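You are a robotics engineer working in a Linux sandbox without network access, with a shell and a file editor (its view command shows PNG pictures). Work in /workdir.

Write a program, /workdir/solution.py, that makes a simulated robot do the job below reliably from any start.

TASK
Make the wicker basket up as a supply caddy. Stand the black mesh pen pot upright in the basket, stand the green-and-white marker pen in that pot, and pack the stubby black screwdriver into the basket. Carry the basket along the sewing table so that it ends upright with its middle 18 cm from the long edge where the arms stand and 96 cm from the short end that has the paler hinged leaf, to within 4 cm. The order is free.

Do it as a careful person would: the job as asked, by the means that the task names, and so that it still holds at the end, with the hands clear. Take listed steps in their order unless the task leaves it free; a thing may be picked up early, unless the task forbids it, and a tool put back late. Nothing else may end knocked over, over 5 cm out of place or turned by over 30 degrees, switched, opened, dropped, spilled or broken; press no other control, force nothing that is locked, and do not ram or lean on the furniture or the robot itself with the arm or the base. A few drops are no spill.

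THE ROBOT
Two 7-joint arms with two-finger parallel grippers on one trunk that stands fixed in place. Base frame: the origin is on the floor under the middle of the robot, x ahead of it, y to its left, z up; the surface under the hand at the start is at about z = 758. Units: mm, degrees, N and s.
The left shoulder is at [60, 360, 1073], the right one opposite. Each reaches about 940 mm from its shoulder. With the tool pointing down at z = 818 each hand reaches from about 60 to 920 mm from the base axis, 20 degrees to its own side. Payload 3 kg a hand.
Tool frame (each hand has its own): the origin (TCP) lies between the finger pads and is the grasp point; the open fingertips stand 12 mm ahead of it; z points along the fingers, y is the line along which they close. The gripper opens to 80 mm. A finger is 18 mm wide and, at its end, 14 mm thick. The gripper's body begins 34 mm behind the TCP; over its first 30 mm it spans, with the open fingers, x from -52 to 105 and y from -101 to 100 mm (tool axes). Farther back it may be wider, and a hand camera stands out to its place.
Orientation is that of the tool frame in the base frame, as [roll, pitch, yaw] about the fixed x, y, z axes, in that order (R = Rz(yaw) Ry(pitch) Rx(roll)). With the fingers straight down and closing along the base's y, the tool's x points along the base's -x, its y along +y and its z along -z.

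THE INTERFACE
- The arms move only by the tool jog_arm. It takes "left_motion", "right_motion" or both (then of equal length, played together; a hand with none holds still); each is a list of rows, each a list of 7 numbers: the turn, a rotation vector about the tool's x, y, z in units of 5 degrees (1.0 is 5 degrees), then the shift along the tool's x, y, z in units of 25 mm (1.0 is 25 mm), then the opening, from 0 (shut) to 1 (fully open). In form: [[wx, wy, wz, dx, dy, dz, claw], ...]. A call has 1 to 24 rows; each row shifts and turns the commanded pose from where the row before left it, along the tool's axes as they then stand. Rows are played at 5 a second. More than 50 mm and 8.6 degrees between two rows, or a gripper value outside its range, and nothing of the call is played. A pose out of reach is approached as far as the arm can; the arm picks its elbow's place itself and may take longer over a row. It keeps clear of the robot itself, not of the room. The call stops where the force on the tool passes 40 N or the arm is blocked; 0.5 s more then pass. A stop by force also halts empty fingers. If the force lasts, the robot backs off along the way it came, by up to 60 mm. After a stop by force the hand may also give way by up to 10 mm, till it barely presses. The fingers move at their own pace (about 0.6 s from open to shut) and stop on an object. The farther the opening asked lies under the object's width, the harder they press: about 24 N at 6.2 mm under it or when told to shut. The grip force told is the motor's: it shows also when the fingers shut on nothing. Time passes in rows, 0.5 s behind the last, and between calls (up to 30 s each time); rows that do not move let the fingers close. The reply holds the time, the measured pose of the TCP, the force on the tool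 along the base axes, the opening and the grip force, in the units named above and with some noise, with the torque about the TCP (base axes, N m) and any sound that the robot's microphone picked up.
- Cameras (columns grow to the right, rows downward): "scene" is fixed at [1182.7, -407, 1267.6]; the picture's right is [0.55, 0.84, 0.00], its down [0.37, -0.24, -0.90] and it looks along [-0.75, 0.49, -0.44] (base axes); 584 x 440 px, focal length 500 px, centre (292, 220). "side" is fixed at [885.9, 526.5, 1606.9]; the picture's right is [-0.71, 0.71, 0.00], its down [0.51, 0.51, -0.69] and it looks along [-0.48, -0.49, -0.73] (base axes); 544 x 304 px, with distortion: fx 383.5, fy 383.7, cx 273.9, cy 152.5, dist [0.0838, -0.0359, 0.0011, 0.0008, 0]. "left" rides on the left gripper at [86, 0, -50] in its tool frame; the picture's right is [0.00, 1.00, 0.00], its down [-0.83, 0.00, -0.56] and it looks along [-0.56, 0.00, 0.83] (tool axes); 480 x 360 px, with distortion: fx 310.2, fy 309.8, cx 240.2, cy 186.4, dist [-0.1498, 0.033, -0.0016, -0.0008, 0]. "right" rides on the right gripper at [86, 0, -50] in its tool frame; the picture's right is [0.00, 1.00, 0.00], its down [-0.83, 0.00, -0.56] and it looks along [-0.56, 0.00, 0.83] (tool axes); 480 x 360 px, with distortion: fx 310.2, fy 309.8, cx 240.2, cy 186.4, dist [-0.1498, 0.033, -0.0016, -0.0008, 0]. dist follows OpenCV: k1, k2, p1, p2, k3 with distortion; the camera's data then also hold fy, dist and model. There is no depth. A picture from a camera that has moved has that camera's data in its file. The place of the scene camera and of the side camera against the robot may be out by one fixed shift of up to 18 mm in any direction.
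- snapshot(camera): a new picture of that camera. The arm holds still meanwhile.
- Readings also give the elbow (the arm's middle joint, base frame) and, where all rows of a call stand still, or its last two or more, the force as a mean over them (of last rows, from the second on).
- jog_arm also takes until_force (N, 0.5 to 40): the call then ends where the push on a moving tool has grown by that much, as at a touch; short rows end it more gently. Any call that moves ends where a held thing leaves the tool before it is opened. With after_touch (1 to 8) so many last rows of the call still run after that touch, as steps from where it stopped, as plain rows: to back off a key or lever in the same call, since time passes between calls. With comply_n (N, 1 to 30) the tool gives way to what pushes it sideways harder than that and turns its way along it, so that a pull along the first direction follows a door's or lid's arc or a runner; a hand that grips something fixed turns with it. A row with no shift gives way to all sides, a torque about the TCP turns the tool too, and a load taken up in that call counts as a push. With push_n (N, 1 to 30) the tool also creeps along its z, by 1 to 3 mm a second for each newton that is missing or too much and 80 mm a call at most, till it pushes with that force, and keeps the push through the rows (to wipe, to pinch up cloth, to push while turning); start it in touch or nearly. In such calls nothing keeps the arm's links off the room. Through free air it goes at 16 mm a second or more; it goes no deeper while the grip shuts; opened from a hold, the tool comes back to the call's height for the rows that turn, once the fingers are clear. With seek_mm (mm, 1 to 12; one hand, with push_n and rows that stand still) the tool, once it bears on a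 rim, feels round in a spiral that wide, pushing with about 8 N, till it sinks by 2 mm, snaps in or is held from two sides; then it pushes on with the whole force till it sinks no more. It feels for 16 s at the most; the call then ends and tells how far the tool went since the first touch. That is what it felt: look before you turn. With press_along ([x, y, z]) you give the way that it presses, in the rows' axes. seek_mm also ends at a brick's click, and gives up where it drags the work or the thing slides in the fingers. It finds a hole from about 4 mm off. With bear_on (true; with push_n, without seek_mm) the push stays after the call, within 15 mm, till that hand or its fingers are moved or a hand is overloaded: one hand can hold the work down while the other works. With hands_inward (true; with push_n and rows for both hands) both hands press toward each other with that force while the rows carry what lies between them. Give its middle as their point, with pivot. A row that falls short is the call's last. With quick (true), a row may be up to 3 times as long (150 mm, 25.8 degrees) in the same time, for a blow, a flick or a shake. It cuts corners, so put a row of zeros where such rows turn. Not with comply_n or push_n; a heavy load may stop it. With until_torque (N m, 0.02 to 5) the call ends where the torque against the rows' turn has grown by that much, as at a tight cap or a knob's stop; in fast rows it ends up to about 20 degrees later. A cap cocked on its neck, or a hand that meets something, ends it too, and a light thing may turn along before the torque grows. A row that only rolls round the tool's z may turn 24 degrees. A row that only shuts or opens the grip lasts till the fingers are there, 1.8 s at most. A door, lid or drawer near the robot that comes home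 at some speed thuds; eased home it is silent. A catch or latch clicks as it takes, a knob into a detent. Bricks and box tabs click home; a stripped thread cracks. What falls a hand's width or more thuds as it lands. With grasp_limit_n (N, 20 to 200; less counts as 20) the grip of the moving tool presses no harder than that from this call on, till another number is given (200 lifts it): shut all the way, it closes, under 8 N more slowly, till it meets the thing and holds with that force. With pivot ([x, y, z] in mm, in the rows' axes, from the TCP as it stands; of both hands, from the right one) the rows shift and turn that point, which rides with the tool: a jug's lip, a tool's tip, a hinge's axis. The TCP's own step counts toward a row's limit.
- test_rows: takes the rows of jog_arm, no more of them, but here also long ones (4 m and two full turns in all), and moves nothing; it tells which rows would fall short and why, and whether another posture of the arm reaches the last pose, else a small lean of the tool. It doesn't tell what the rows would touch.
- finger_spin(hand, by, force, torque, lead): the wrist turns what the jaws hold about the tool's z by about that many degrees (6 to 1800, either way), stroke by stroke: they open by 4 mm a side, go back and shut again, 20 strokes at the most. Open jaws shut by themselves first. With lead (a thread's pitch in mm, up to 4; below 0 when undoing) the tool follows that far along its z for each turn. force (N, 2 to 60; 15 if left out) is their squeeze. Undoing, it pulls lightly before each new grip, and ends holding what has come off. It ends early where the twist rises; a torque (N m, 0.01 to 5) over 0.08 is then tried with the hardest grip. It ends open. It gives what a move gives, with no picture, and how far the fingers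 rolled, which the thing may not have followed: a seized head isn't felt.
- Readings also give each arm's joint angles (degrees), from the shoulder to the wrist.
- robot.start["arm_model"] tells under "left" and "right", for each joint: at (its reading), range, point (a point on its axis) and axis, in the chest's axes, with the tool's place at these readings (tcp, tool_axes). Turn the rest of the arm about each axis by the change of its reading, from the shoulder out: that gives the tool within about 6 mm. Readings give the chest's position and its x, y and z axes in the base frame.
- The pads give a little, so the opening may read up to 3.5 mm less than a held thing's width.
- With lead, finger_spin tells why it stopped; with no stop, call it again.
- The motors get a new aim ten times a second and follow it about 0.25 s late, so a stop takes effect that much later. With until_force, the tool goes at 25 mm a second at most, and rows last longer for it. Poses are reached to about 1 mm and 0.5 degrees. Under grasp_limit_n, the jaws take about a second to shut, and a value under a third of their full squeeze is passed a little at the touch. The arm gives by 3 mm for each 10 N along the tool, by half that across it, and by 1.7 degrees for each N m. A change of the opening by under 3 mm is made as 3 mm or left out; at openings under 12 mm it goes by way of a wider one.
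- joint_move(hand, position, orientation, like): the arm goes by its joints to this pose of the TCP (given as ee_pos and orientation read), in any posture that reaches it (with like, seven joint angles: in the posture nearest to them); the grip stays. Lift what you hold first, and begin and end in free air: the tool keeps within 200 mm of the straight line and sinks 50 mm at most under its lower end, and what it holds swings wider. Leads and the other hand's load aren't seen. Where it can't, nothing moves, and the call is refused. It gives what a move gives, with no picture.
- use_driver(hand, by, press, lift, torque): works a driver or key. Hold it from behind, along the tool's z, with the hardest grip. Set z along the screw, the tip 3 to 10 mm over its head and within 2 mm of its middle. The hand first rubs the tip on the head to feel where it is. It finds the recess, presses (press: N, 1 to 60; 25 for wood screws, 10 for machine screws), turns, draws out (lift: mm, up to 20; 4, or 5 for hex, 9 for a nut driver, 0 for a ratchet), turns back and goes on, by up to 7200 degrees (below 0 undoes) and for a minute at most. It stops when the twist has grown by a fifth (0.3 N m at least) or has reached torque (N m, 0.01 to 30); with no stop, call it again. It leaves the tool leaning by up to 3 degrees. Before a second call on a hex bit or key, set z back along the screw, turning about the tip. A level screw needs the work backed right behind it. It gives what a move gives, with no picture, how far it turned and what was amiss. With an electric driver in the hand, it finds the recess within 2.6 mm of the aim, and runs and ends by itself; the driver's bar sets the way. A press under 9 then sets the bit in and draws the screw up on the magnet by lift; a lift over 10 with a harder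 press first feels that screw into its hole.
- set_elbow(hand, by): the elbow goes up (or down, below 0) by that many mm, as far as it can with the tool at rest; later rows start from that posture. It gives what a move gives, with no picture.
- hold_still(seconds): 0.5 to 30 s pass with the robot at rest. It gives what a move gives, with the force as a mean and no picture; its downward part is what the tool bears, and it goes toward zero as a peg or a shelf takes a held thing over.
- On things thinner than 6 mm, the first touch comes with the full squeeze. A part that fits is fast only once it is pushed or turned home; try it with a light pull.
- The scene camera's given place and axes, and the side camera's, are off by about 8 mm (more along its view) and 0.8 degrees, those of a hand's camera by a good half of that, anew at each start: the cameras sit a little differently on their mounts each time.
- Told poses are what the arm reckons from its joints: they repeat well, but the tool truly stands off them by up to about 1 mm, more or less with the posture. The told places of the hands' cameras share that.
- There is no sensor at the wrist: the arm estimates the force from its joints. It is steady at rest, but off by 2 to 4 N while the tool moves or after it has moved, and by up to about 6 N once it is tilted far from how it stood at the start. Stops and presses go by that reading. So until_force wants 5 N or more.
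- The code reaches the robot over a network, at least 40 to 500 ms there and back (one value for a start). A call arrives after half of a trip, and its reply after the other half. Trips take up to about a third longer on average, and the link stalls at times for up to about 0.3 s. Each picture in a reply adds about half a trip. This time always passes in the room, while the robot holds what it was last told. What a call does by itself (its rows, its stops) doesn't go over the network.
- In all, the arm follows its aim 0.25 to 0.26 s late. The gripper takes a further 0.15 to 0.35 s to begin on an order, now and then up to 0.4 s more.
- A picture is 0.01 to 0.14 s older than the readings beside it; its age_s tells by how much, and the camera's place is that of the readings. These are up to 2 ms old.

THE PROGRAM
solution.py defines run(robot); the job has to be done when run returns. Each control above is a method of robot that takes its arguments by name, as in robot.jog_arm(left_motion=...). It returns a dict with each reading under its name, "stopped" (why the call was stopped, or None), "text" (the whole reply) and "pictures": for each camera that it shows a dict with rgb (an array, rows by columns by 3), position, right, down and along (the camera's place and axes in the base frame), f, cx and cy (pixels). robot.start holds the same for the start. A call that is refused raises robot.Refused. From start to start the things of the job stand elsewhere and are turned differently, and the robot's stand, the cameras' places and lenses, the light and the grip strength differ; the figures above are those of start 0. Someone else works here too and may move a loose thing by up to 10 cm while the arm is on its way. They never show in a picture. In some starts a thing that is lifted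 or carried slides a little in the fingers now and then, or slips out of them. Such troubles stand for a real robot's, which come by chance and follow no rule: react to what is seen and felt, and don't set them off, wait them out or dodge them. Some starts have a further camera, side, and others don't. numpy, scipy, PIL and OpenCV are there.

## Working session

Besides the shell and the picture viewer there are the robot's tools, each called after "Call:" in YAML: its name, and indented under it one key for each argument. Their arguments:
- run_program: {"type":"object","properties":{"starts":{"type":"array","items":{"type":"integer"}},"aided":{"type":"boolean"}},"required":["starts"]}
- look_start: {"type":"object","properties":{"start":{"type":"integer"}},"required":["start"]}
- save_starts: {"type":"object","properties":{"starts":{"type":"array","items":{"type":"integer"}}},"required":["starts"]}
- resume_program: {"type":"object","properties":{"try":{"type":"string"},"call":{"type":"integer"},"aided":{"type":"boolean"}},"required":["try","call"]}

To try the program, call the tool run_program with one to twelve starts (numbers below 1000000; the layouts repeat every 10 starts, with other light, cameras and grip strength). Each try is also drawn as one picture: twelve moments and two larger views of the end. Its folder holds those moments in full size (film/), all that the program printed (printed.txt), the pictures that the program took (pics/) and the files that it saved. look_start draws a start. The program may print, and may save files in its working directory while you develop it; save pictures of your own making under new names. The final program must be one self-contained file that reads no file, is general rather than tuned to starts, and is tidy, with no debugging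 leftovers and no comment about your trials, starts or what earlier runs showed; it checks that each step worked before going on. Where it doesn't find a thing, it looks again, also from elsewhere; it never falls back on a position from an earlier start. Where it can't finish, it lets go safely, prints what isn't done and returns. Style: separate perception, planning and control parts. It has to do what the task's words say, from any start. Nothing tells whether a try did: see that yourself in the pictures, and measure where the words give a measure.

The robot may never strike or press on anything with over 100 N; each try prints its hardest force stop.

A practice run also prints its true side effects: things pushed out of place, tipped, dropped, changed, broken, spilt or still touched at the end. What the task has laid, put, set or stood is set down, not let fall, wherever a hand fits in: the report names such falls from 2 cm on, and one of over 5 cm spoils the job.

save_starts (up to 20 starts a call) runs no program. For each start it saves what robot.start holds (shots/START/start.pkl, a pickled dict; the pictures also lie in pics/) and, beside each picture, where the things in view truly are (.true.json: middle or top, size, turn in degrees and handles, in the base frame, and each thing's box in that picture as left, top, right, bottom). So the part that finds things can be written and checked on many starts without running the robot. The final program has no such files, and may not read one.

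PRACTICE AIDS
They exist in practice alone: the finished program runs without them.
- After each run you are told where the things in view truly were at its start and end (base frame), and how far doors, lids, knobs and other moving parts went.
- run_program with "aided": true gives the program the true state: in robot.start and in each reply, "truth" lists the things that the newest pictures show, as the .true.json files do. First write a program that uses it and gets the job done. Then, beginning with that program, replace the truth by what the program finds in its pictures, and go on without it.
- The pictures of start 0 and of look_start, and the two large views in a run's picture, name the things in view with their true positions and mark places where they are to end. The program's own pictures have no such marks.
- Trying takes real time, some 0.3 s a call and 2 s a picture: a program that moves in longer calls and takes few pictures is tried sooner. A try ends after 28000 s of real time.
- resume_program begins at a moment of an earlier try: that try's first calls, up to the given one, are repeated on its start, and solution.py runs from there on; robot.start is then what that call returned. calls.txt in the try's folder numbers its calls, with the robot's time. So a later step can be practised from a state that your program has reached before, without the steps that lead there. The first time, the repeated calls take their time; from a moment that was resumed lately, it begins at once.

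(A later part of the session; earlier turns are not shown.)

Call:
run_program:
  starts: [0,2,3,4,5,6,7,9]
  aided: true

```text
start 0: the program crashed; ended at 249 s after 230 calls; force stops 0; side effects: marker is still touched; picture: runs/009_start0/film.png
truly, at the start (base frame, mm): pen pot middle [518.0, 365.0, 807.0], turned 29.0 degrees; basket top [660.0, 100.0, 766.0], turned -90.0 degrees; marker pen middle [718.0, -133.0, 767.0], turned 12.0 degrees; stubby screwdriver middle [683.0, -239.0, 774.0], turned -87.0 degrees; finished-work basket middle [660.0, 100.0, 808.0], turned -90.0 degrees; table front top [660.0, -60.0, 758.0], turned -90.0 degrees
truly, at the end (base frame, mm): pen pot middle [675.0, 208.0, 815.0], turned 29.0 degrees; basket top [660.0, 159.0, 766.0], turned -90.0 degrees; marker pen middle [718.0, -132.0, 922.0], turned 10.0 degrees; stubby screwdriver middle [657.0, 133.0, 782.0], turned 1.0 degrees; finished-work basket middle [660.0, 159.0, 808.0], turned -90.0 degrees; table front top [660.0, -60.0, 758.0], turned -90.0 degrees; mobile phone middle [835.0, -315.0, 762.0], turned -86.0 degrees; stitch length lever middle [998.0, -56.0, 829.0], turned to 22.0 degrees (shut 30.0, open -28.0); winder spindle middle [1038.0, -58.0, 950.0], turned to 0.0 degrees (shut 0.0, open 360.0); hand wheel middle [1050.0, -119.0, 903.0], turned to -0.0 degrees (shut 0.0, open 360.0); navy thread spool middle [1050.0, -18.0, 968.0], turned -90.0 degrees; cut ankara piece middle [863.0, -457.0, 758.0], its own corners [[763.0, -382.0, 758.0], [763.0, -530.0, 758.0], [960.0, -529.0, 758.0], [959.0, -381.0, 759.0]], 100% lying open; bobbin winder lever middle [1081.0, -62.0, 954.0], turned to 0.0 degrees (shut 0.0, open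 50.0)
truly, parts that move: winder spindle turns from 0 (shut) to 360 (open) degrees: 0 at the start, 0 to 0 on the way, 0 at the end; stitch length lever turns from 30 (shut) to -28 (open) degrees: 22 at the start, 22 to 22 on the way, 22 at the end; hand wheel turns from 0 (shut) to 360 (open) degrees: -0 at the start, -0 to -0 on the way, -0 at the end; bobbin winder lever turns from 0 (shut) to 50 (open) degrees: 0 at the start, 0 to 0 on the way, 0 at the end; hand crank turns from 0 (shut) to 360 (open) degrees: -0 at the start, -0 to -0 on the way, -0 at the end; needle bar slides from -3 (shut) to 29 (open) mm: 7.7 at the start, 7.7 to 7.7 on the way, 7.7 at the end; left table drawer slides from 0 (shut) to 240 (open) mm: 0 at the start, 0 to 0 on the way, 0 at the end; foot pressure screw turns from -180 (shut) to 180 (open) degrees: 0 at the start, 0 to 0 on the way, 0 at the end
[14] Setback: the screwdriver is not where it was.
[96] Setback: the left hand fell short of its aim.
[99] Setback: the left hand fell short of its aim.
[156] Setback: no planned pose is within reach.
[193] Setback: no planned pose is within reach.
[229] Setback: no planned pose is within reach.
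Traceback (most recent call last):
  File "solution.py", line 1479, in run
    try: _run(_Robot(robot))
         ~~~~^^^^^^^^^^^^^^^
  File "solution.py", line 1407, in run
    job.rest(hand)
    ~~~~~~~~^^^^^^
  File "solution.py", line 1474, in g
    _L('>>', name, *[x if isinstance(x, (str, np.ndarray)) else x.pose if isinstance(x, Option) else x.origin if isinstance(x, Thing) else '' for x in a]); return f(s, *a)
                                                                                                                                                                   ~^^^^^^^
  File "solution.py", line 1128, in rest
    self.rig.move({hand: routes[0]})
    ~~~~~~~~~~~~~^^^^^^^^^^^^^^^^^^^
  File "solution.py", line 1062, in move
    raise Setback(f"the {hand} hand fell short of its aim")
<run_path>.Setback: the left hand fell short of its aim

start 2: the program ran to its end; ended at 281 s after 164 calls; force stops 0; side effects: none; picture: runs/009_start2/film.png
truly, at the start (base frame, mm): pen pot middle [536.0, 446.0, 807.0], turned 126.0 degrees; basket top [644.0, 21.0, 766.0], turned 3.0 degrees; marker pen middle [535.0, -372.0, 767.0], turned -114.0 degrees; stubby screwdriver middle [606.0, -485.0, 774.0], turned -159.0 degrees; finished-work basket middle [644.0, 21.0, 808.0], turned 3.0 degrees; table front top [610.0, -110.0, 758.0], turned -90.0 degrees; mobile phone middle [785.0, -365.0, 762.0], turned -86.0 degrees
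truly, at the end (base frame, mm): pen pot middle [665.0, -214.0, 815.0], turned 155.0 degrees; basket top [607.0, -212.0, 766.0], turned 0.0 degrees; marker pen middle [662.0, -218.0, 831.0], turned 42.0 degrees; stubby screwdriver middle [584.0, -187.0, 782.0], turned 91.0 degrees; finished-work basket middle [607.0, -212.0, 808.0], turned 0.0 degrees; table front top [610.0, -110.0, 758.0], turned -90.0 degrees
truly, parts that move: hand crank turns from 0 (shut) to 360 (open) degrees: -0 at the start, -0 to -0 on the way, -0 at the end; stitch length lever turns from 30 (shut) to -28 (open) degrees: 22 at the start, 22 to 22 on the way, 22 at the end; hand wheel turns from 0 (shut) to 360 (open) degrees: -0 at the start, -0 to -0 on the way, -0 at the end; needle bar slides from -3 (shut) to 29 (open) mm: 7.7 at the start, 7.7 to 7.7 on the way, 7.7 at the end; presser foot slides from 0 (shut) to 10 (open) mm: 1 at the start, 1 to 1 on the way, 1 at the end; slide plate slides from 0 (shut) to 52 (open) mm: 0 at the start, 0 to 0 on the way, 0 at the end; table leaf turns from 0 (shut) to 119 (open) degrees: -0 at the start, -0 to -0 on the way, -0 at the end; presser foot lever turns from 0 (shut) to 80 (open) degrees: -0 at the start, -0 to -0 on the way, -0 at the end
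[22] Setback: the screwdriver has left the right hand.
[52] Setback: the screwdriver did not sit firmly in the fingers.
[163] Done: the caddy is made up and stands at its place.

start 3: the program crashed; ended at 259 s after 142 calls; force stops 0; side effects: none; picture: runs/009_start3/film.png
truly, at the start (base frame, mm): pen pot middle [668.0, 373.0, 807.0], turned 105.0 degrees; basket top [660.0, 116.0, 766.0], turned -91.0 degrees; marker pen middle [839.0, -207.0, 767.0], turned -159.0 degrees; stubby screwdriver middle [550.0, -163.0, 774.0], turned -25.0 degrees; finished-work basket middle [660.0, 116.0, 808.0], turned -91.0 degrees; table front top [660.0, -110.0, 758.0], turned -90.0 degrees
truly, at the end (base frame, mm): pen pot middle [646.0, -160.0, 815.0], turned 105.0 degrees; basket top [649.0, -210.0, 766.0], turned -90.0 degrees; marker pen middle [645.0, -179.0, 837.0], turned -95.0 degrees; stubby screwdriver middle [669.0, -237.0, 782.0], turned -1.0 degrees; finished-work basket middle [649.0, -210.0, 808.0], turned -90.0 degrees; table front top [660.0, -110.0, 758.0], turned -90.0 degrees; mobile phone middle [835.0, -365.0, 762.0], turned -86.0 degrees; hand crank middle [1050.0, -248.0, 956.0], turned to -0.0 degrees (shut 0.0, open 360.0); winder spindle middle [1038.0, -108.0, 950.0], turned to 0.0 degrees (shut 0.0, open 360.0); hand wheel middle [1050.0, -169.0, 903.0], turned to -0.0 degrees (shut 0.0, open 360.0); navy thread spool middle [1050.0, -68.0, 968.0], turned -90.0 degrees; stitch length lever middle [998.0, -106.0, 829.0], turned to 22.0 degrees (shut 30.0, open -28.0); left table drawer middle [611.0, 550.0, 666.0], slid to 0.0 (shut 0.0, open 240.0); bobbin winder lever middle [1081.0, -112.0, 954.0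], turned to 0.0 degrees (shut 0.0, open 50.0)
truly, parts that move: foot pressure screw turns from -180 (shut) to 180 (open) degrees: 0 at the start, 0 to 0 on the way, 0 at the end; needle bar slides from -3 (shut) to 29 (open) mm: 7.7 at the start, 7.7 to 7.7 on the way, 7.7 at the end; stitch length lever turns from 30 (shut) to -28 (open) degrees: 22 at the start, 22 to 22 on the way, 22 at the end; thread tension dial turns from -120 (shut) to 120 (open) degrees: 0 at the start, 0 to 0 on the way, 0 at the end; presser foot slides from 0 (shut) to 10 (open) mm: 1 at the start, 1 to 1 on the way, 1 at the end; winder spindle turns from 0 (shut) to 360 (open) degrees: 0 at the start, 0 to 0 on the way, 0 at the end; slide plate slides from 0 (shut) to 52 (open) mm: 0 at the start, 0 to 0 on the way, 0 at the end; presser foot lever turns from 0 (shut) to 80 (open) degrees: -0 at the start, -0 to -0 on the way, -0 at the end
[131] Setback: the left hand fell short of its aim.
[140] Done: the caddy is made up and stands at its place.
Traceback (most recent call last):
  File "solution.py", line 1479, in run
    try: _run(_Robot(robot))
         ~~~~^^^^^^^^^^^^^^^
  File "solution.py", line 1407, in run
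    job.rest(hand)
    ~~~~~~~~^^^^^^
  File "solution.py", line 1474, in g
    _L('>>', name, *[x if isinstance(x, (str, np.ndarray)) else x.pose if isinstance(x, Option) else x.origin if isinstance(x, Thing) else '' for x in a]); return f(s, *a)
                                                                                                                                                                   ~^^^^^^^
  File "solution.py", line 1128, in rest
    self.rig.move({hand: routes[0]})
    ~~~~~~~~~~~~~^^^^^^^^^^^^^^^^^^^
  File "solution.py", line 1062, in move
    raise Setback(f"the {hand} hand fell short of its aim")
<run_path>.Setback: the left hand fell short of its aim

start 4: the program ran to its end; ended at 268 s after 139 calls; force stops 0; side effects: none; picture: runs/009_start4/film.png
truly, at the start (base frame, mm): pen pot middle [693.0, 449.0, 807.0], turned -60.0 degrees; basket top [660.0, 50.0, 766.0], turned -90.0 degrees; marker pen middle [658.0, -384.0, 767.0], turned -142.0 degrees; stubby screwdriver middle [766.0, -176.0, 774.0], turned 19.0 degrees; finished-work basket middle [660.0, 50.0, 808.0], turned -90.0 degrees; table front top [660.0, -110.0, 758.0], turned -90.0 degrees
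truly, at the end (base frame, mm): pen pot middle [651.0, -156.0, 815.0], turned -33.0 degrees; basket top [650.0, -211.0, 766.0], turned -90.0 degrees; marker pen middle [643.0, -137.0, 836.0], turned -46.0 degrees; stubby screwdriver middle [667.0, -243.0, 782.0], turned 0.0 degrees; finished-work basket middle [650.0, -211.0, 808.0], turned -90.0 degrees
truly, parts that move: thread take-up lever slides from -35 (shut) to 12 (open) mm: -0 at the start, -0 to -0 on the way, -0 at the end; foot pressure screw turns from -180 (shut) to 180 (open) degrees: 0 at the start, 0 to 0 on the way, 0 at the end; needle bar slides from -3 (shut) to 29 (open) mm: 7.7 at the start, 7.7 to 7.7 on the way, 7.7 at the end; thread tension dial turns from -120 (shut) to 120 (open) degrees: 0 at the start, 0 to 0 on the way, 0 at the end; presser foot slides from 0 (shut) to 10 (open) mm: 1 at the start, 1 to 1 on the way, 1 at the end; hand wheel turns from 0 (shut) to 360 (open) degrees: -0 at the start, -0 to -0 on the way, -0 at the end; stitch length lever turns from 30 (shut) to -28 (open) degrees: 22 at the start, 22 to 22 on the way, 22 at the end; presser foot lever turns from 0 (shut) to 80 (open) degrees: -0 at the start, -0 to -0 on the way, -0 at the end
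[137] Done: the caddy is made up and stands at its place.

start 5: the program crashed; ended at 79 s after 331 calls; force stops 0; side effects: none; picture: runs/009_start5/film.png
truly, at the start (base frame, mm): pen pot middle [579.0, 404.0, 807.0], turned 75.0 degrees; basket top [647.0, 167.0, 766.0], turned 88.0 degrees; marker pen middle [596.0, -359.0, 767.0], turned -7.0 degrees; stubby screwdriver middle [829.0, -216.0, 774.0], turned 103.0 degrees; finished-work basket middle [647.0, 167.0, 808.0], turned 88.0 degrees; table front top [660.0, -110.0, 758.0], turned -90.0 degrees
truly, at the end (base frame, mm): pen pot middle [579.0, 404.0, 807.0], turned 75.0 degrees; basket top [647.0, 167.0, 766.0], turned 88.0 degrees; marker pen middle [596.0, -359.0, 767.0], turned -7.0 degrees; stubby screwdriver middle [829.0, -216.0, 774.0], turned 103.0 degrees; finished-work basket middle [647.0, 167.0, 808.0], turned 88.0 degrees; table front top [660.0, -110.0, 758.0], turned -90.0 degrees; hand wheel middle [1050.0, -169.0, 903.0], turned to -0.0 degrees (shut 0.0, open 360.0); stitch length lever middle [998.0, -106.0, 829.0], turned to 22.0 degrees (shut 30.0, open -28.0); mobile phone middle [835.0, -365.0, 762.0], turned -86.0 degrees; cut ankara piece middle [863.0, -507.0, 758.0], its own corners [[762.0, -432.0, 758.0], [763.0, -580.0, 758.0], [960.0, -579.0, 758.0], [959.0, -431.0, 759.0]], 100% lying open; foot pressure screw middle [1068.0, 146.0, 956.0], turned to 0.0 degrees (shut -180.0, open 180.0)
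truly, parts that move: thread take-up lever slides from -35 (shut) to 12 (open) mm: -0 at the start, -0 to -0 on the way, -0 at the end; foot pressure screw turns from -180 (shut) to 180 (open) degrees: 0 at the start, 0 to 0 on the way, 0 at the end; needle bar slides from -3 (shut) to 29 (open) mm: 7.7 at the start, 7.7 to 7.7 on the way, 7.7 at the end; hand wheel turns from 0 (shut) to 360 (open) degrees: -0 at the start, -0 to -0 on the way, -0 at the end; stitch length lever turns from 30 (shut) to -28 (open) degrees: 22 at the start, 22 to 22 on the way, 22 at the end; left table drawer slides from 0 (shut) to 240 (open) mm: 0 at the start, 0 to 0 on the way, 0 at the end
[17] Setback: the left hand fell short of its aim.
[56] Setback: no planned pose is within reach.
[95] Setback: no planned pose is within reach.
[134] Setback: no planned pose is within reach.
[173] Setback: no planned pose is within reach.
[212] Setback: no planned pose is within reach.
[251] Setback: no planned pose is within reach.
[290] Setback: no planned pose is within reach.
[329] Setback: no planned pose is within reach.
Traceback (most recent call last):
  File "solution.py", line 1479, in run
    try: _run(_Robot(robot))
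         ~~~~^^^^^^^^^^^^^^^
  File "solution.py", line 1407, in run
    job.rest(hand)
    ~~~~~~~~^^^^^^
  File "solution.py", line 1474, in g
    _L('>>', name, *[x if isinstance(x, (str, np.ndarray)) else x.pose if isinstance(x, Option) else x.origin if isinstance(x, Thing) else '' for x in a]); return f(s, *a)
                                                                                                                                                                   ~^^^^^^^
  File "solution.py", line 1128, in rest
    self.rig.move({hand: routes[0]})
    ~~~~~~~~~~~~~^^^^^^^^^^^^^^^^^^^
  File "solution.py", line 1062, in move
    raise Setback(f"the {hand} hand fell short of its aim")
<run_path>.Setback: the left hand fell short of its aim

start 6: the program crashed; ended at 169 s after 87 calls; force stops 0; side effects: marker is still touched; picture: runs/009_start6/film.png
truly, at the start (base frame, mm): pen pot middle [540.0, 419.0, 807.0], turned -180.0 degrees; basket top [610.0, 100.0, 766.0], turned -90.0 degrees; marker pen middle [509.0, -167.0, 767.0], turned 36.0 degrees; stubby screwdriver middle [627.0, -431.0, 774.0], turned 105.0 degrees; finished-work basket middle [610.0, 100.0, 808.0], turned -90.0 degrees; table front top [610.0, -60.0, 758.0], turned -90.0 degrees
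truly, at the end (base frame, mm): pen pot middle [613.0, 153.0, 815.0], turned -148.0 degrees; basket top [610.0, 100.0, 766.0], turned -90.0 degrees; marker pen middle [477.0, 346.0, 1023.0], turned -86.0 degrees; stubby screwdriver middle [631.0, 76.0, 782.0], turned 2.0 degrees; finished-work basket middle [610.0, 100.0, 808.0], turned -90.0 degrees; table front top [610.0, -60.0, 758.0], turned -90.0 degrees; mobile phone middle [785.0, -315.0, 762.0], turned -86.0 degrees
truly, parts that move: foot pressure screw turns from -180 (shut) to 180 (open) degrees: 0 at the start, 0 to 0 on the way, 0 at the end; winder spindle turns from 0 (shut) to 360 (open) degrees: 0 at the start, 0 to 0 on the way, 0 at the end; needle bar slides from -3 (shut) to 29 (open) mm: 7.7 at the start, 7.7 to 7.7 on the way, 7.7 at the end; stitch length lever turns from 30 (shut) to -28 (open) degrees: 22 at the start, 22 to 22 on the way, 22 at the end; bobbin winder lever turns from 0 (shut) to 50 (open) degrees: 0 at the start, 0 to 0 on the way, 0 at the end; middle table drawer slides from 0 (shut) to 240 (open) mm: 0 at the start, 0 to 0 on the way, 0 at the end; right table drawer slides from 0 (shut) to 240 (open) mm: 0 at the start, 0 to 0 on the way, 0 at the end; hand wheel turns from 0 (shut) to 360 (open) degrees: -0 at the start, -0 to -0 on the way, -0 at the end
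[79] Setback: the left hand fell short of its aim.
[81] Setback: the left hand fell short of its aim.
[82] Setback: the left hand fell short of its aim.
[83] Setback: the left hand fell short of its aim.
[84] Setback: the left hand fell short of its aim.
[85] Setback: the left hand fell short of its aim.
[86] Setback: the left hand fell short of its aim.
Traceback (most recent call last):
  File "solution.py", line 1479, in run
    try: _run(_Robot(robot))
         ~~~~^^^^^^^^^^^^^^^
  File "solution.py", line 1407, in run
    job.rest(hand)
    ~~~~~~~~^^^^^^
  File "solution.py", line 1474, in g
    _L('>>', name, *[x if isinstance(x, (str, np.ndarray)) else x.pose if isinstance(x, Option) else x.origin if isinstance(x, Thing) else '' for x in a]); return f(s, *a)
                                                                                                                                                                   ~^^^^^^^
  File "solution.py", line 1128, in rest
    self.rig.move({hand: routes[0]})
    ~~~~~~~~~~~~~^^^^^^^^^^^^^^^^^^^
  File "solution.py", line 1062, in move
    raise Setback(f"the {hand} hand fell short of its aim")
<run_path>.Setback: the left hand fell short of its aim

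start 7: the program ran to its end; ended at 219 s after 114 calls; force stops 0; side effects: none; picture: runs/009_start7/film.png
truly, at the start (base frame, mm): pen pot middle [539.0, 602.0, 807.0], turned -72.0 degrees; basket top [590.0, 130.0, 766.0], turned -98.0 degrees; marker pen middle [625.0, -351.0, 767.0], turned 145.0 degrees; stubby screwdriver middle [620.0, -179.0, 774.0], turned -112.0 degrees; finished-work basket middle [590.0, 130.0, 808.0], turned -98.0 degrees; table front top [610.0, -60.0, 758.0], turned -90.0 degrees; mobile phone middle [785.0, -315.0, 762.0], turned -86.0 degrees; hand crank middle [1000.0, -198.0, 956.0], turned to -0.0 degrees (shut 0.0, open 360.0); winder spindle middle [988.0, -58.0, 950.0], turned to 0.0 degrees (shut 0.0, open 360.0); hand wheel middle [1000.0, -119.0, 903.0], turned to -0.0 degrees (shut 0.0, open 360.0); navy thread spool middle [1000.0, -18.0, 968.0], turned -90.0 degrees
truly, at the end (base frame, mm): pen pot middle [602.0, -104.0, 815.0], turned -36.0 degrees; basket top [602.0, -158.0, 766.0], turned -90.0 degrees; marker pen middle [596.0, -86.0, 837.0], turned 121.0 degrees; stubby screwdriver middle [621.0, -190.0, 782.0], turned 1.0 degrees; finished-work basket middle [602.0, -158.0, 808.0], turned -90.0 degrees; table front top [610.0, -60.0, 758.0], turned -90.0 degrees
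truly, parts that move: hand crank turns from 0 (shut) to 360 (open) degrees: -0 at the start, -0 to -0 on the way, -0 at the end; winder spindle turns from 0 (shut) to 360 (open) degrees: 0 at the start, 0 to 0 on the way, 0 at the end; hand wheel turns from 0 (shut) to 360 (open) degrees: -0 at the start, -0 to -0 on the way, -0 at the end; foot pressure screw turns from -180 (shut) to 180 (open) degrees: 0 at the start, 0 to 0 on the way, 0 at the end; thread take-up lever slides from -35 (shut) to 12 (open) mm: -0 at the start, -0 to -0 on the way, -0 at the end; needle bar slides from -3 (shut) to 29 (open) mm: 7.7 at the start, 7.7 to 7.7 on the way, 7.7 at the end; bobbin winder lever turns from 0 (shut) to 50 (open) degrees: 0 at the start, 0 to 0 on the way, 0 at the end; presser foot slides from 0 (shut) to 10 (open) mm: 1 at the start, 1 to 1 on the way, 1 at the end
[113] Done: the caddy is made up and stands at its place.

start 9: the program ran to its end; ended at 253 s after 125 calls; force stops 0; side effects: none; picture: runs/009_start9/film.png
truly, at the start (base frame, mm): pen pot middle [542.0, 422.0, 807.0], turned 113.0 degrees; basket top [623.0, 16.0, 766.0], turned 101.0 degrees; marker pen middle [572.0, -299.0, 767.0], turned -108.0 degrees; stubby screwdriver middle [663.0, -576.0, 774.0], turned -152.0 degrees; finished-work basket middle [623.0, 16.0, 808.0], turned 101.0 degrees; table front top [660.0, -160.0, 758.0], turned -90.0 degrees; mobile phone middle [835.0, -415.0, 762.0], turned -86.0 degrees
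truly, at the end (base frame, mm): pen pot middle [649.0, -311.0, 815.0], turned 103.0 degrees; basket top [648.0, -262.0, 766.0], turned 90.0 degrees; marker pen middle [661.0, -304.0, 835.0], turned 47.0 degrees; stubby screwdriver middle [670.0, -237.0, 782.0], turned 3.0 degrees; finished-work basket middle [648.0, -262.0, 808.0], turned 90.0 degrees; table front top [660.0, -160.0, 758.0], turned -90.0 degrees
truly, parts that move: foot pressure screw turns from -180 (shut) to 180 (open) degrees: 0 at the start, 0 to 0 on the way, 0 at the end; middle table drawer slides from 0 (shut) to 240 (open) mm: 0 at the start, 0 to 0 on the way, 0 at the end; right table drawer slides from 0 (shut) to 240 (open) mm: 0 at the start, 0 to 0 on the way, 0 at the end; stitch length lever turns from 30 (shut) to -28 (open) degrees: 22 at the start, 22 to 22 on the way, 22 at the end; winder spindle turns from 0 (shut) to 360 (open) degrees: 0 at the start, 0 to 0 on the way, 0 at the end; needle bar slides from -3 (shut) to 29 (open) mm: 7.7 at the start, 7.7 to 7.7 on the way, 7.7 at the end; left table drawer slides from 0 (shut) to 240 (open) mm: 0 at the start, 0 to 0 on the way, 0 at the end; presser foot slides from 0 (shut) to 10 (open) mm: 1 at the start, 1 to 1 on the way, 1 at the end
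[124] Done: the caddy is made up and stands at its place.
```

```bash
cd /workdir; ls runs | tail -20; wc -l dev/src/*; cat dev/src/00_models.py
```

```text
002_start0
003_start4
004_start8
005_start1
005_start18
005_start5
005_start6
005_start7
005_start9
007_start1
008_start1
008_start8
009_start0
009_start2
009_start3
009_start4
009_start5
009_start6
009_start7
009_start9
  221 dev/src/00_models.py
  378 dev/src/10_perception.py
  350 dev/src/20_planning.py
  133 dev/src/30_control.py
  321 dev/src/40_task.py
 1403 total
"""Make up the wicker basket as a supply caddy and carry it to its place on the sewing table.

The screwdriver is laid in the basket, the pen pot is stood beside it, the marker is stood in
the pot, and both hands carry the basket. Everything is found with the hand cameras, and each
step is chosen from a fresh look at the work, so a step that failed is simply done again.

Lengths are in mm and angles in degrees, in the base frame. A tool pose is the array
[x, y, z, heading, pitch, roll]: with the fingers down, the camera side of the hand faces
`heading`; a positive pitch lifts that side.
"""
import itertools
from dataclasses import dataclass, replace

import cv2
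import numpy as np
from scipy.ndimage import map_coordinates
from scipy.spatial.transform import Rotation

# ======================================================================================
# Models: the job, the things and the robot
# ======================================================================================

TABLE_Z = 758.0
GOAL = (180.0, 960.0)          # the basket's middle, from the long edge and from the leaf's end
GOAL_SLACK = 28.0              # of the 40 mm allowed; the rest covers the error of measuring
TABLE_LENGTH = 1720.0
MACHINE_FROM, MACHINE_HEIGHT = 490.0, 260.0    # the sewing machine, behind the long edge

BASKET, POT, MARKER, DRIVER = "basket", "pen pot", "marker", "screwdriver"
BASKET_RIM = np.array([159.0, 109.0])          # outer half sizes
BASKET_FOOT = np.array([149.0, 97.0])
BASKET_HEIGHT, BASKET_FLOOR, BASKET_WALL, BASKET_CORNER = 100.0, 8.0, 13.0, 32.0
POT_RADIUS, POT_HEIGHT, POT_FLOOR, POT_WALL = 40.0, 98.0, 7.0, 3.5
MARKER_HALF, MARKER_CAP_FROM, MARKER_TAIL_TO = 67.5, 18.5, -59.5
CAP_RADIUS, BARREL_RADIUS, HANDLE_RADIUS = 9.5, 8.5, 17.0
RODS = {MARKER: [(-58.0, 58.0, CAP_RADIUS)],   # capsules along the axis: from, to, radius
        DRIVER: [(-5.0, 20.0, HANDLE_RADIUS), (20.0, 70.0, 3.5)]}
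LYING_HEIGHT = {MARKER: 9.0, DRIVER: 16.0, POT: POT_RADIUS}

HANDS = ("left", "right")
SIDE = {"left": 1.0, "right": -1.0}
OTHER = {"left": "right", "right": "left"}
SHOULDER = {hand: np.array([60.0, 360.0 * SIDE[hand], 1073.0]) for hand in HANDS}
CAMERA_AT = np.array([86.0, 0.0, -50.0])       # in the tool frame
CAMERA_TILT = 34.0                             # the pitch at which a hand camera looks straight down
WRIST_BEHIND, WRIST_OFFSET, WRIST_TWIST = 207.0, 88.0, 155.0
ARM_FOLDED, ARM_STRETCH = 230.0, 705.0         # from the shoulder to the wrist
FULL_OPENING, FINGER_WIDTH = 80.0, 18.0
FINGER_EDGES = np.array([[(3, -11.7), (8.5, -6.5)], [(9.5, -6), (9.5, 9.4)], [(9.5, 9.4), (14.4, 9.4)],    # of its white part:
                         [(14.4, 9.4), (14.4, -6)], [(16, -6.5), (23, -17)]])       # behind the pad's face, and tool z
UP = np.array([0.0, 0.0, 1.0])


class Setback(Exception):
    """A step did not go as planned; the work has to be looked at anew."""


def unit(degrees):
    """Level unit vectors for the given headings."""
    angle = np.radians(degrees)
    return np.stack([np.cos(angle), np.sin(angle), np.zeros_like(angle)], axis=-1)


def heading_of(vector):
    return np.degrees(np.arctan2(vector[..., 1], vector[..., 0]))


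def wrapped(degrees, period=360.0):
    return (degrees + period / 2) % period - period / 2


def length(vectors):
    return np.linalg.norm(vectors, axis=-1)


def normalised(vectors):
    return vectors / np.maximum(length(vectors), 1e-9)[..., None]


def grid(*ranges):
    """All combinations of the given values, one per row."""
    return np.stack(np.meshgrid(*ranges, indexing="ij"), axis=-1).reshape(-1, len(ranges)).astype(float)


def at_height(points, z):
    points = np.asarray(points, float)
    return np.concatenate([points[..., :2], np.broadcast_to(z, points.shape[:-1])[..., None]], axis=-1)


def tool_axes(poses):
    """Rotation matrices of tool poses; their columns are the tool's x, y and z."""
    poses = np.asarray(poses, float)
    angles = np.stack([180.0 + poses[..., 5], -poses[..., 4], poses[..., 3]], axis=-1)
    matrices = Rotation.from_euler("xyz", angles.reshape(-1, 3), degrees=True).as_matrix()
    return matrices.reshape(poses.shape[:-1] + (3, 3))


def shifted(poses, offset):
    poses = np.array(poses, float)
    poses[..., :3] += offset
    return poses


def box_distance(points, half):
    """Signed distance of level points from a rectangle with the basket's round corners."""
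    excess = np.abs(points) - (half - BASKET_CORNER)
    return length(np.maximum(excess, 0)) + np.minimum(excess.max(axis=-1), 0) - BASKET_CORNER


@dataclass(frozen=True, eq=False)
class Thing:
    """A thing's pose. Basket: middle of its foot, long side. Pot: middle of its base, toward the
    mouth. Marker: middle, toward the cap. Screwdriver: middle of the grip, toward the tip."""
    kind: str
    origin: np.ndarray
    axis: np.ndarray
    score: float = 1.0

    @property
    def upright(self):
        return abs(self.axis[2]) > 0.7

    def level_coordinates(self, points):
        """The points along and across the thing's level axis."""
        return (points - self.origin) @ np.stack([self.axis, np.cross(UP, self.axis)], axis=1)

    def covers(self, points, margin=0.0):
        """Whether the points lie over the basket's foot."""
        return box_distance(self.level_coordinates(points), BASKET_FOOT) < margin

    def distance(self, points):
        """Distance of the points from the thing; the basket's floor counts as part of the table."""
        offset = points - self.origin
        if self.kind == BASKET:
            rise = np.clip(offset[..., 2:] / (BASKET_HEIGHT - 15), 0, 1)
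            middle = BASKET_FOOT + (BASKET_RIM - BASKET_FOOT) * rise - BASKET_WALL / 2
            beside = np.abs(box_distance(self.level_coordinates(points), middle))
            above = np.maximum(offset[..., 2] - BASKET_HEIGHT + BASKET_WALL / 2, 0)
            return np.hypot(beside, above) - BASKET_WALL / 2
        along = offset @ self.axis
        radial = length(offset - along[..., None] * self.axis)
        if self.kind == POT:
            beyond = along - np.clip(along, 0, POT_HEIGHT)
            return np.hypot(radial - POT_RADIUS + POT_WALL / 2, beyond) - POT_WALL / 2
        return np.min([np.hypot(radial, along - np.clip(along, start, end)) - radius
                       for start, end, radius in RODS[self.kind]], axis=0)

    def spheres(self):
        """Rows of centre and radius that stand for a small thing in checks for room."""
        if self.kind == POT:
            first = normalised(np.cross(self.axis, [0.3, 1.0, 0.1]))
            ring = unit(np.arange(0, 360, 20.0))[:, :2] @ np.stack([first, np.cross(self.axis, first)])
            centres = np.concatenate([self.origin + ring * (POT_RADIUS - 6) + self.axis * along
                                      for along in np.linspace(6, POT_HEIGHT - 6, 5)])
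            return np.c_[centres, np.full(len(centres), 6.0)]
        return np.array([[*(self.origin + self.axis * along), radius]
                         for start, end, radius in RODS[self.kind] for along in np.linspace(start, end, 9)])

    def seen_from(self, pose):
        """The thing in the frame of a tool at this pose."""
        axes = tool_axes(pose)
        return replace(self, origin=(self.origin - pose[:3]) @ axes, axis=self.axis @ axes)

    def carried_to(self, pose):
        """A thing given in the tool frame, in the base frame."""
        axes = tool_axes(pose)
        return replace(self, origin=pose[:3] + axes @ self.origin, axis=axes @ self.axis)


def displacement(before, after):
    """How far a thing has moved; for the basket, how far its ends have."""
    shift = length(after.origin - before.origin)
    if before.kind != BASKET:
        return shift
    return shift + np.radians(abs(wrapped(heading_of(after.axis) - heading_of(before.axis), 180))) * BASKET_RIM[0] / 2


@dataclass(frozen=True, eq=False)
class Table:
    """The corner where the long edge by the arms meets the leaf's end, and the way inward."""
    corner: np.ndarray
    inward: np.ndarray

    def place(self, from_edge, from_end):
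        return (self.corner + np.multiply.outer(from_edge, self.inward)
                + np.multiply.outer(from_end, np.cross(self.inward, UP)))

    def spots(self, spacing):
        """Points all over the part of the table that is in front of the sewing machine."""
        return self.place(*grid(np.arange(0, MACHINE_FROM - 50, spacing), np.arange(0, TABLE_LENGTH, spacing)).T)

    def coordinates(self, points):
        offset = points - self.corner
        return offset @ self.inward, offset @ np.cross(self.inward, UP)

    def machine_distance(self, points):
        return np.maximum(MACHINE_FROM - self.coordinates(points)[0], points[..., 2] - TABLE_Z - MACHINE_HEIGHT)


def hand_spheres(opening):
    """Rows of centre and radius, in the tool frame, that stand for a hand and its wrist."""
    gap = opening / 2
    finger = np.vstack([grid([-4, 4], [gap + 5, gap + 9], [7, -2], [5]),
                        grid([-4, 4], [gap + 7, gap + 19], [-13, -25], [6])])
    return np.vstack([finger, finger * [1, -1, 1, 1],
                      grid([-18, 0, 18], np.linspace(-93, 93, 13), [-42, -66, -92], [8]),
                      grid([-44], [-12, 12], [-42, -60, -78], [8]),
                      [[92, 0, -60, 23], [72, 0, -78, 10], [55, 0, -92, 10],
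                       [0, 0, -130, 48], [0, 0, -170, 50], [0, 0, -WRIST_BEHIND, 62]]])


def is_finger(spheres):
    return spheres[:, 2] > -30


def placed_spheres(spheres, poses):
    """Centres in the base frame of spheres that ride with the tool, for each pose."""
    poses = np.asarray(poses, float)
    return poses[..., None, :3] + spheres[:, :3] @ np.swapaxes(tool_axes(poses), -1, -2)
```

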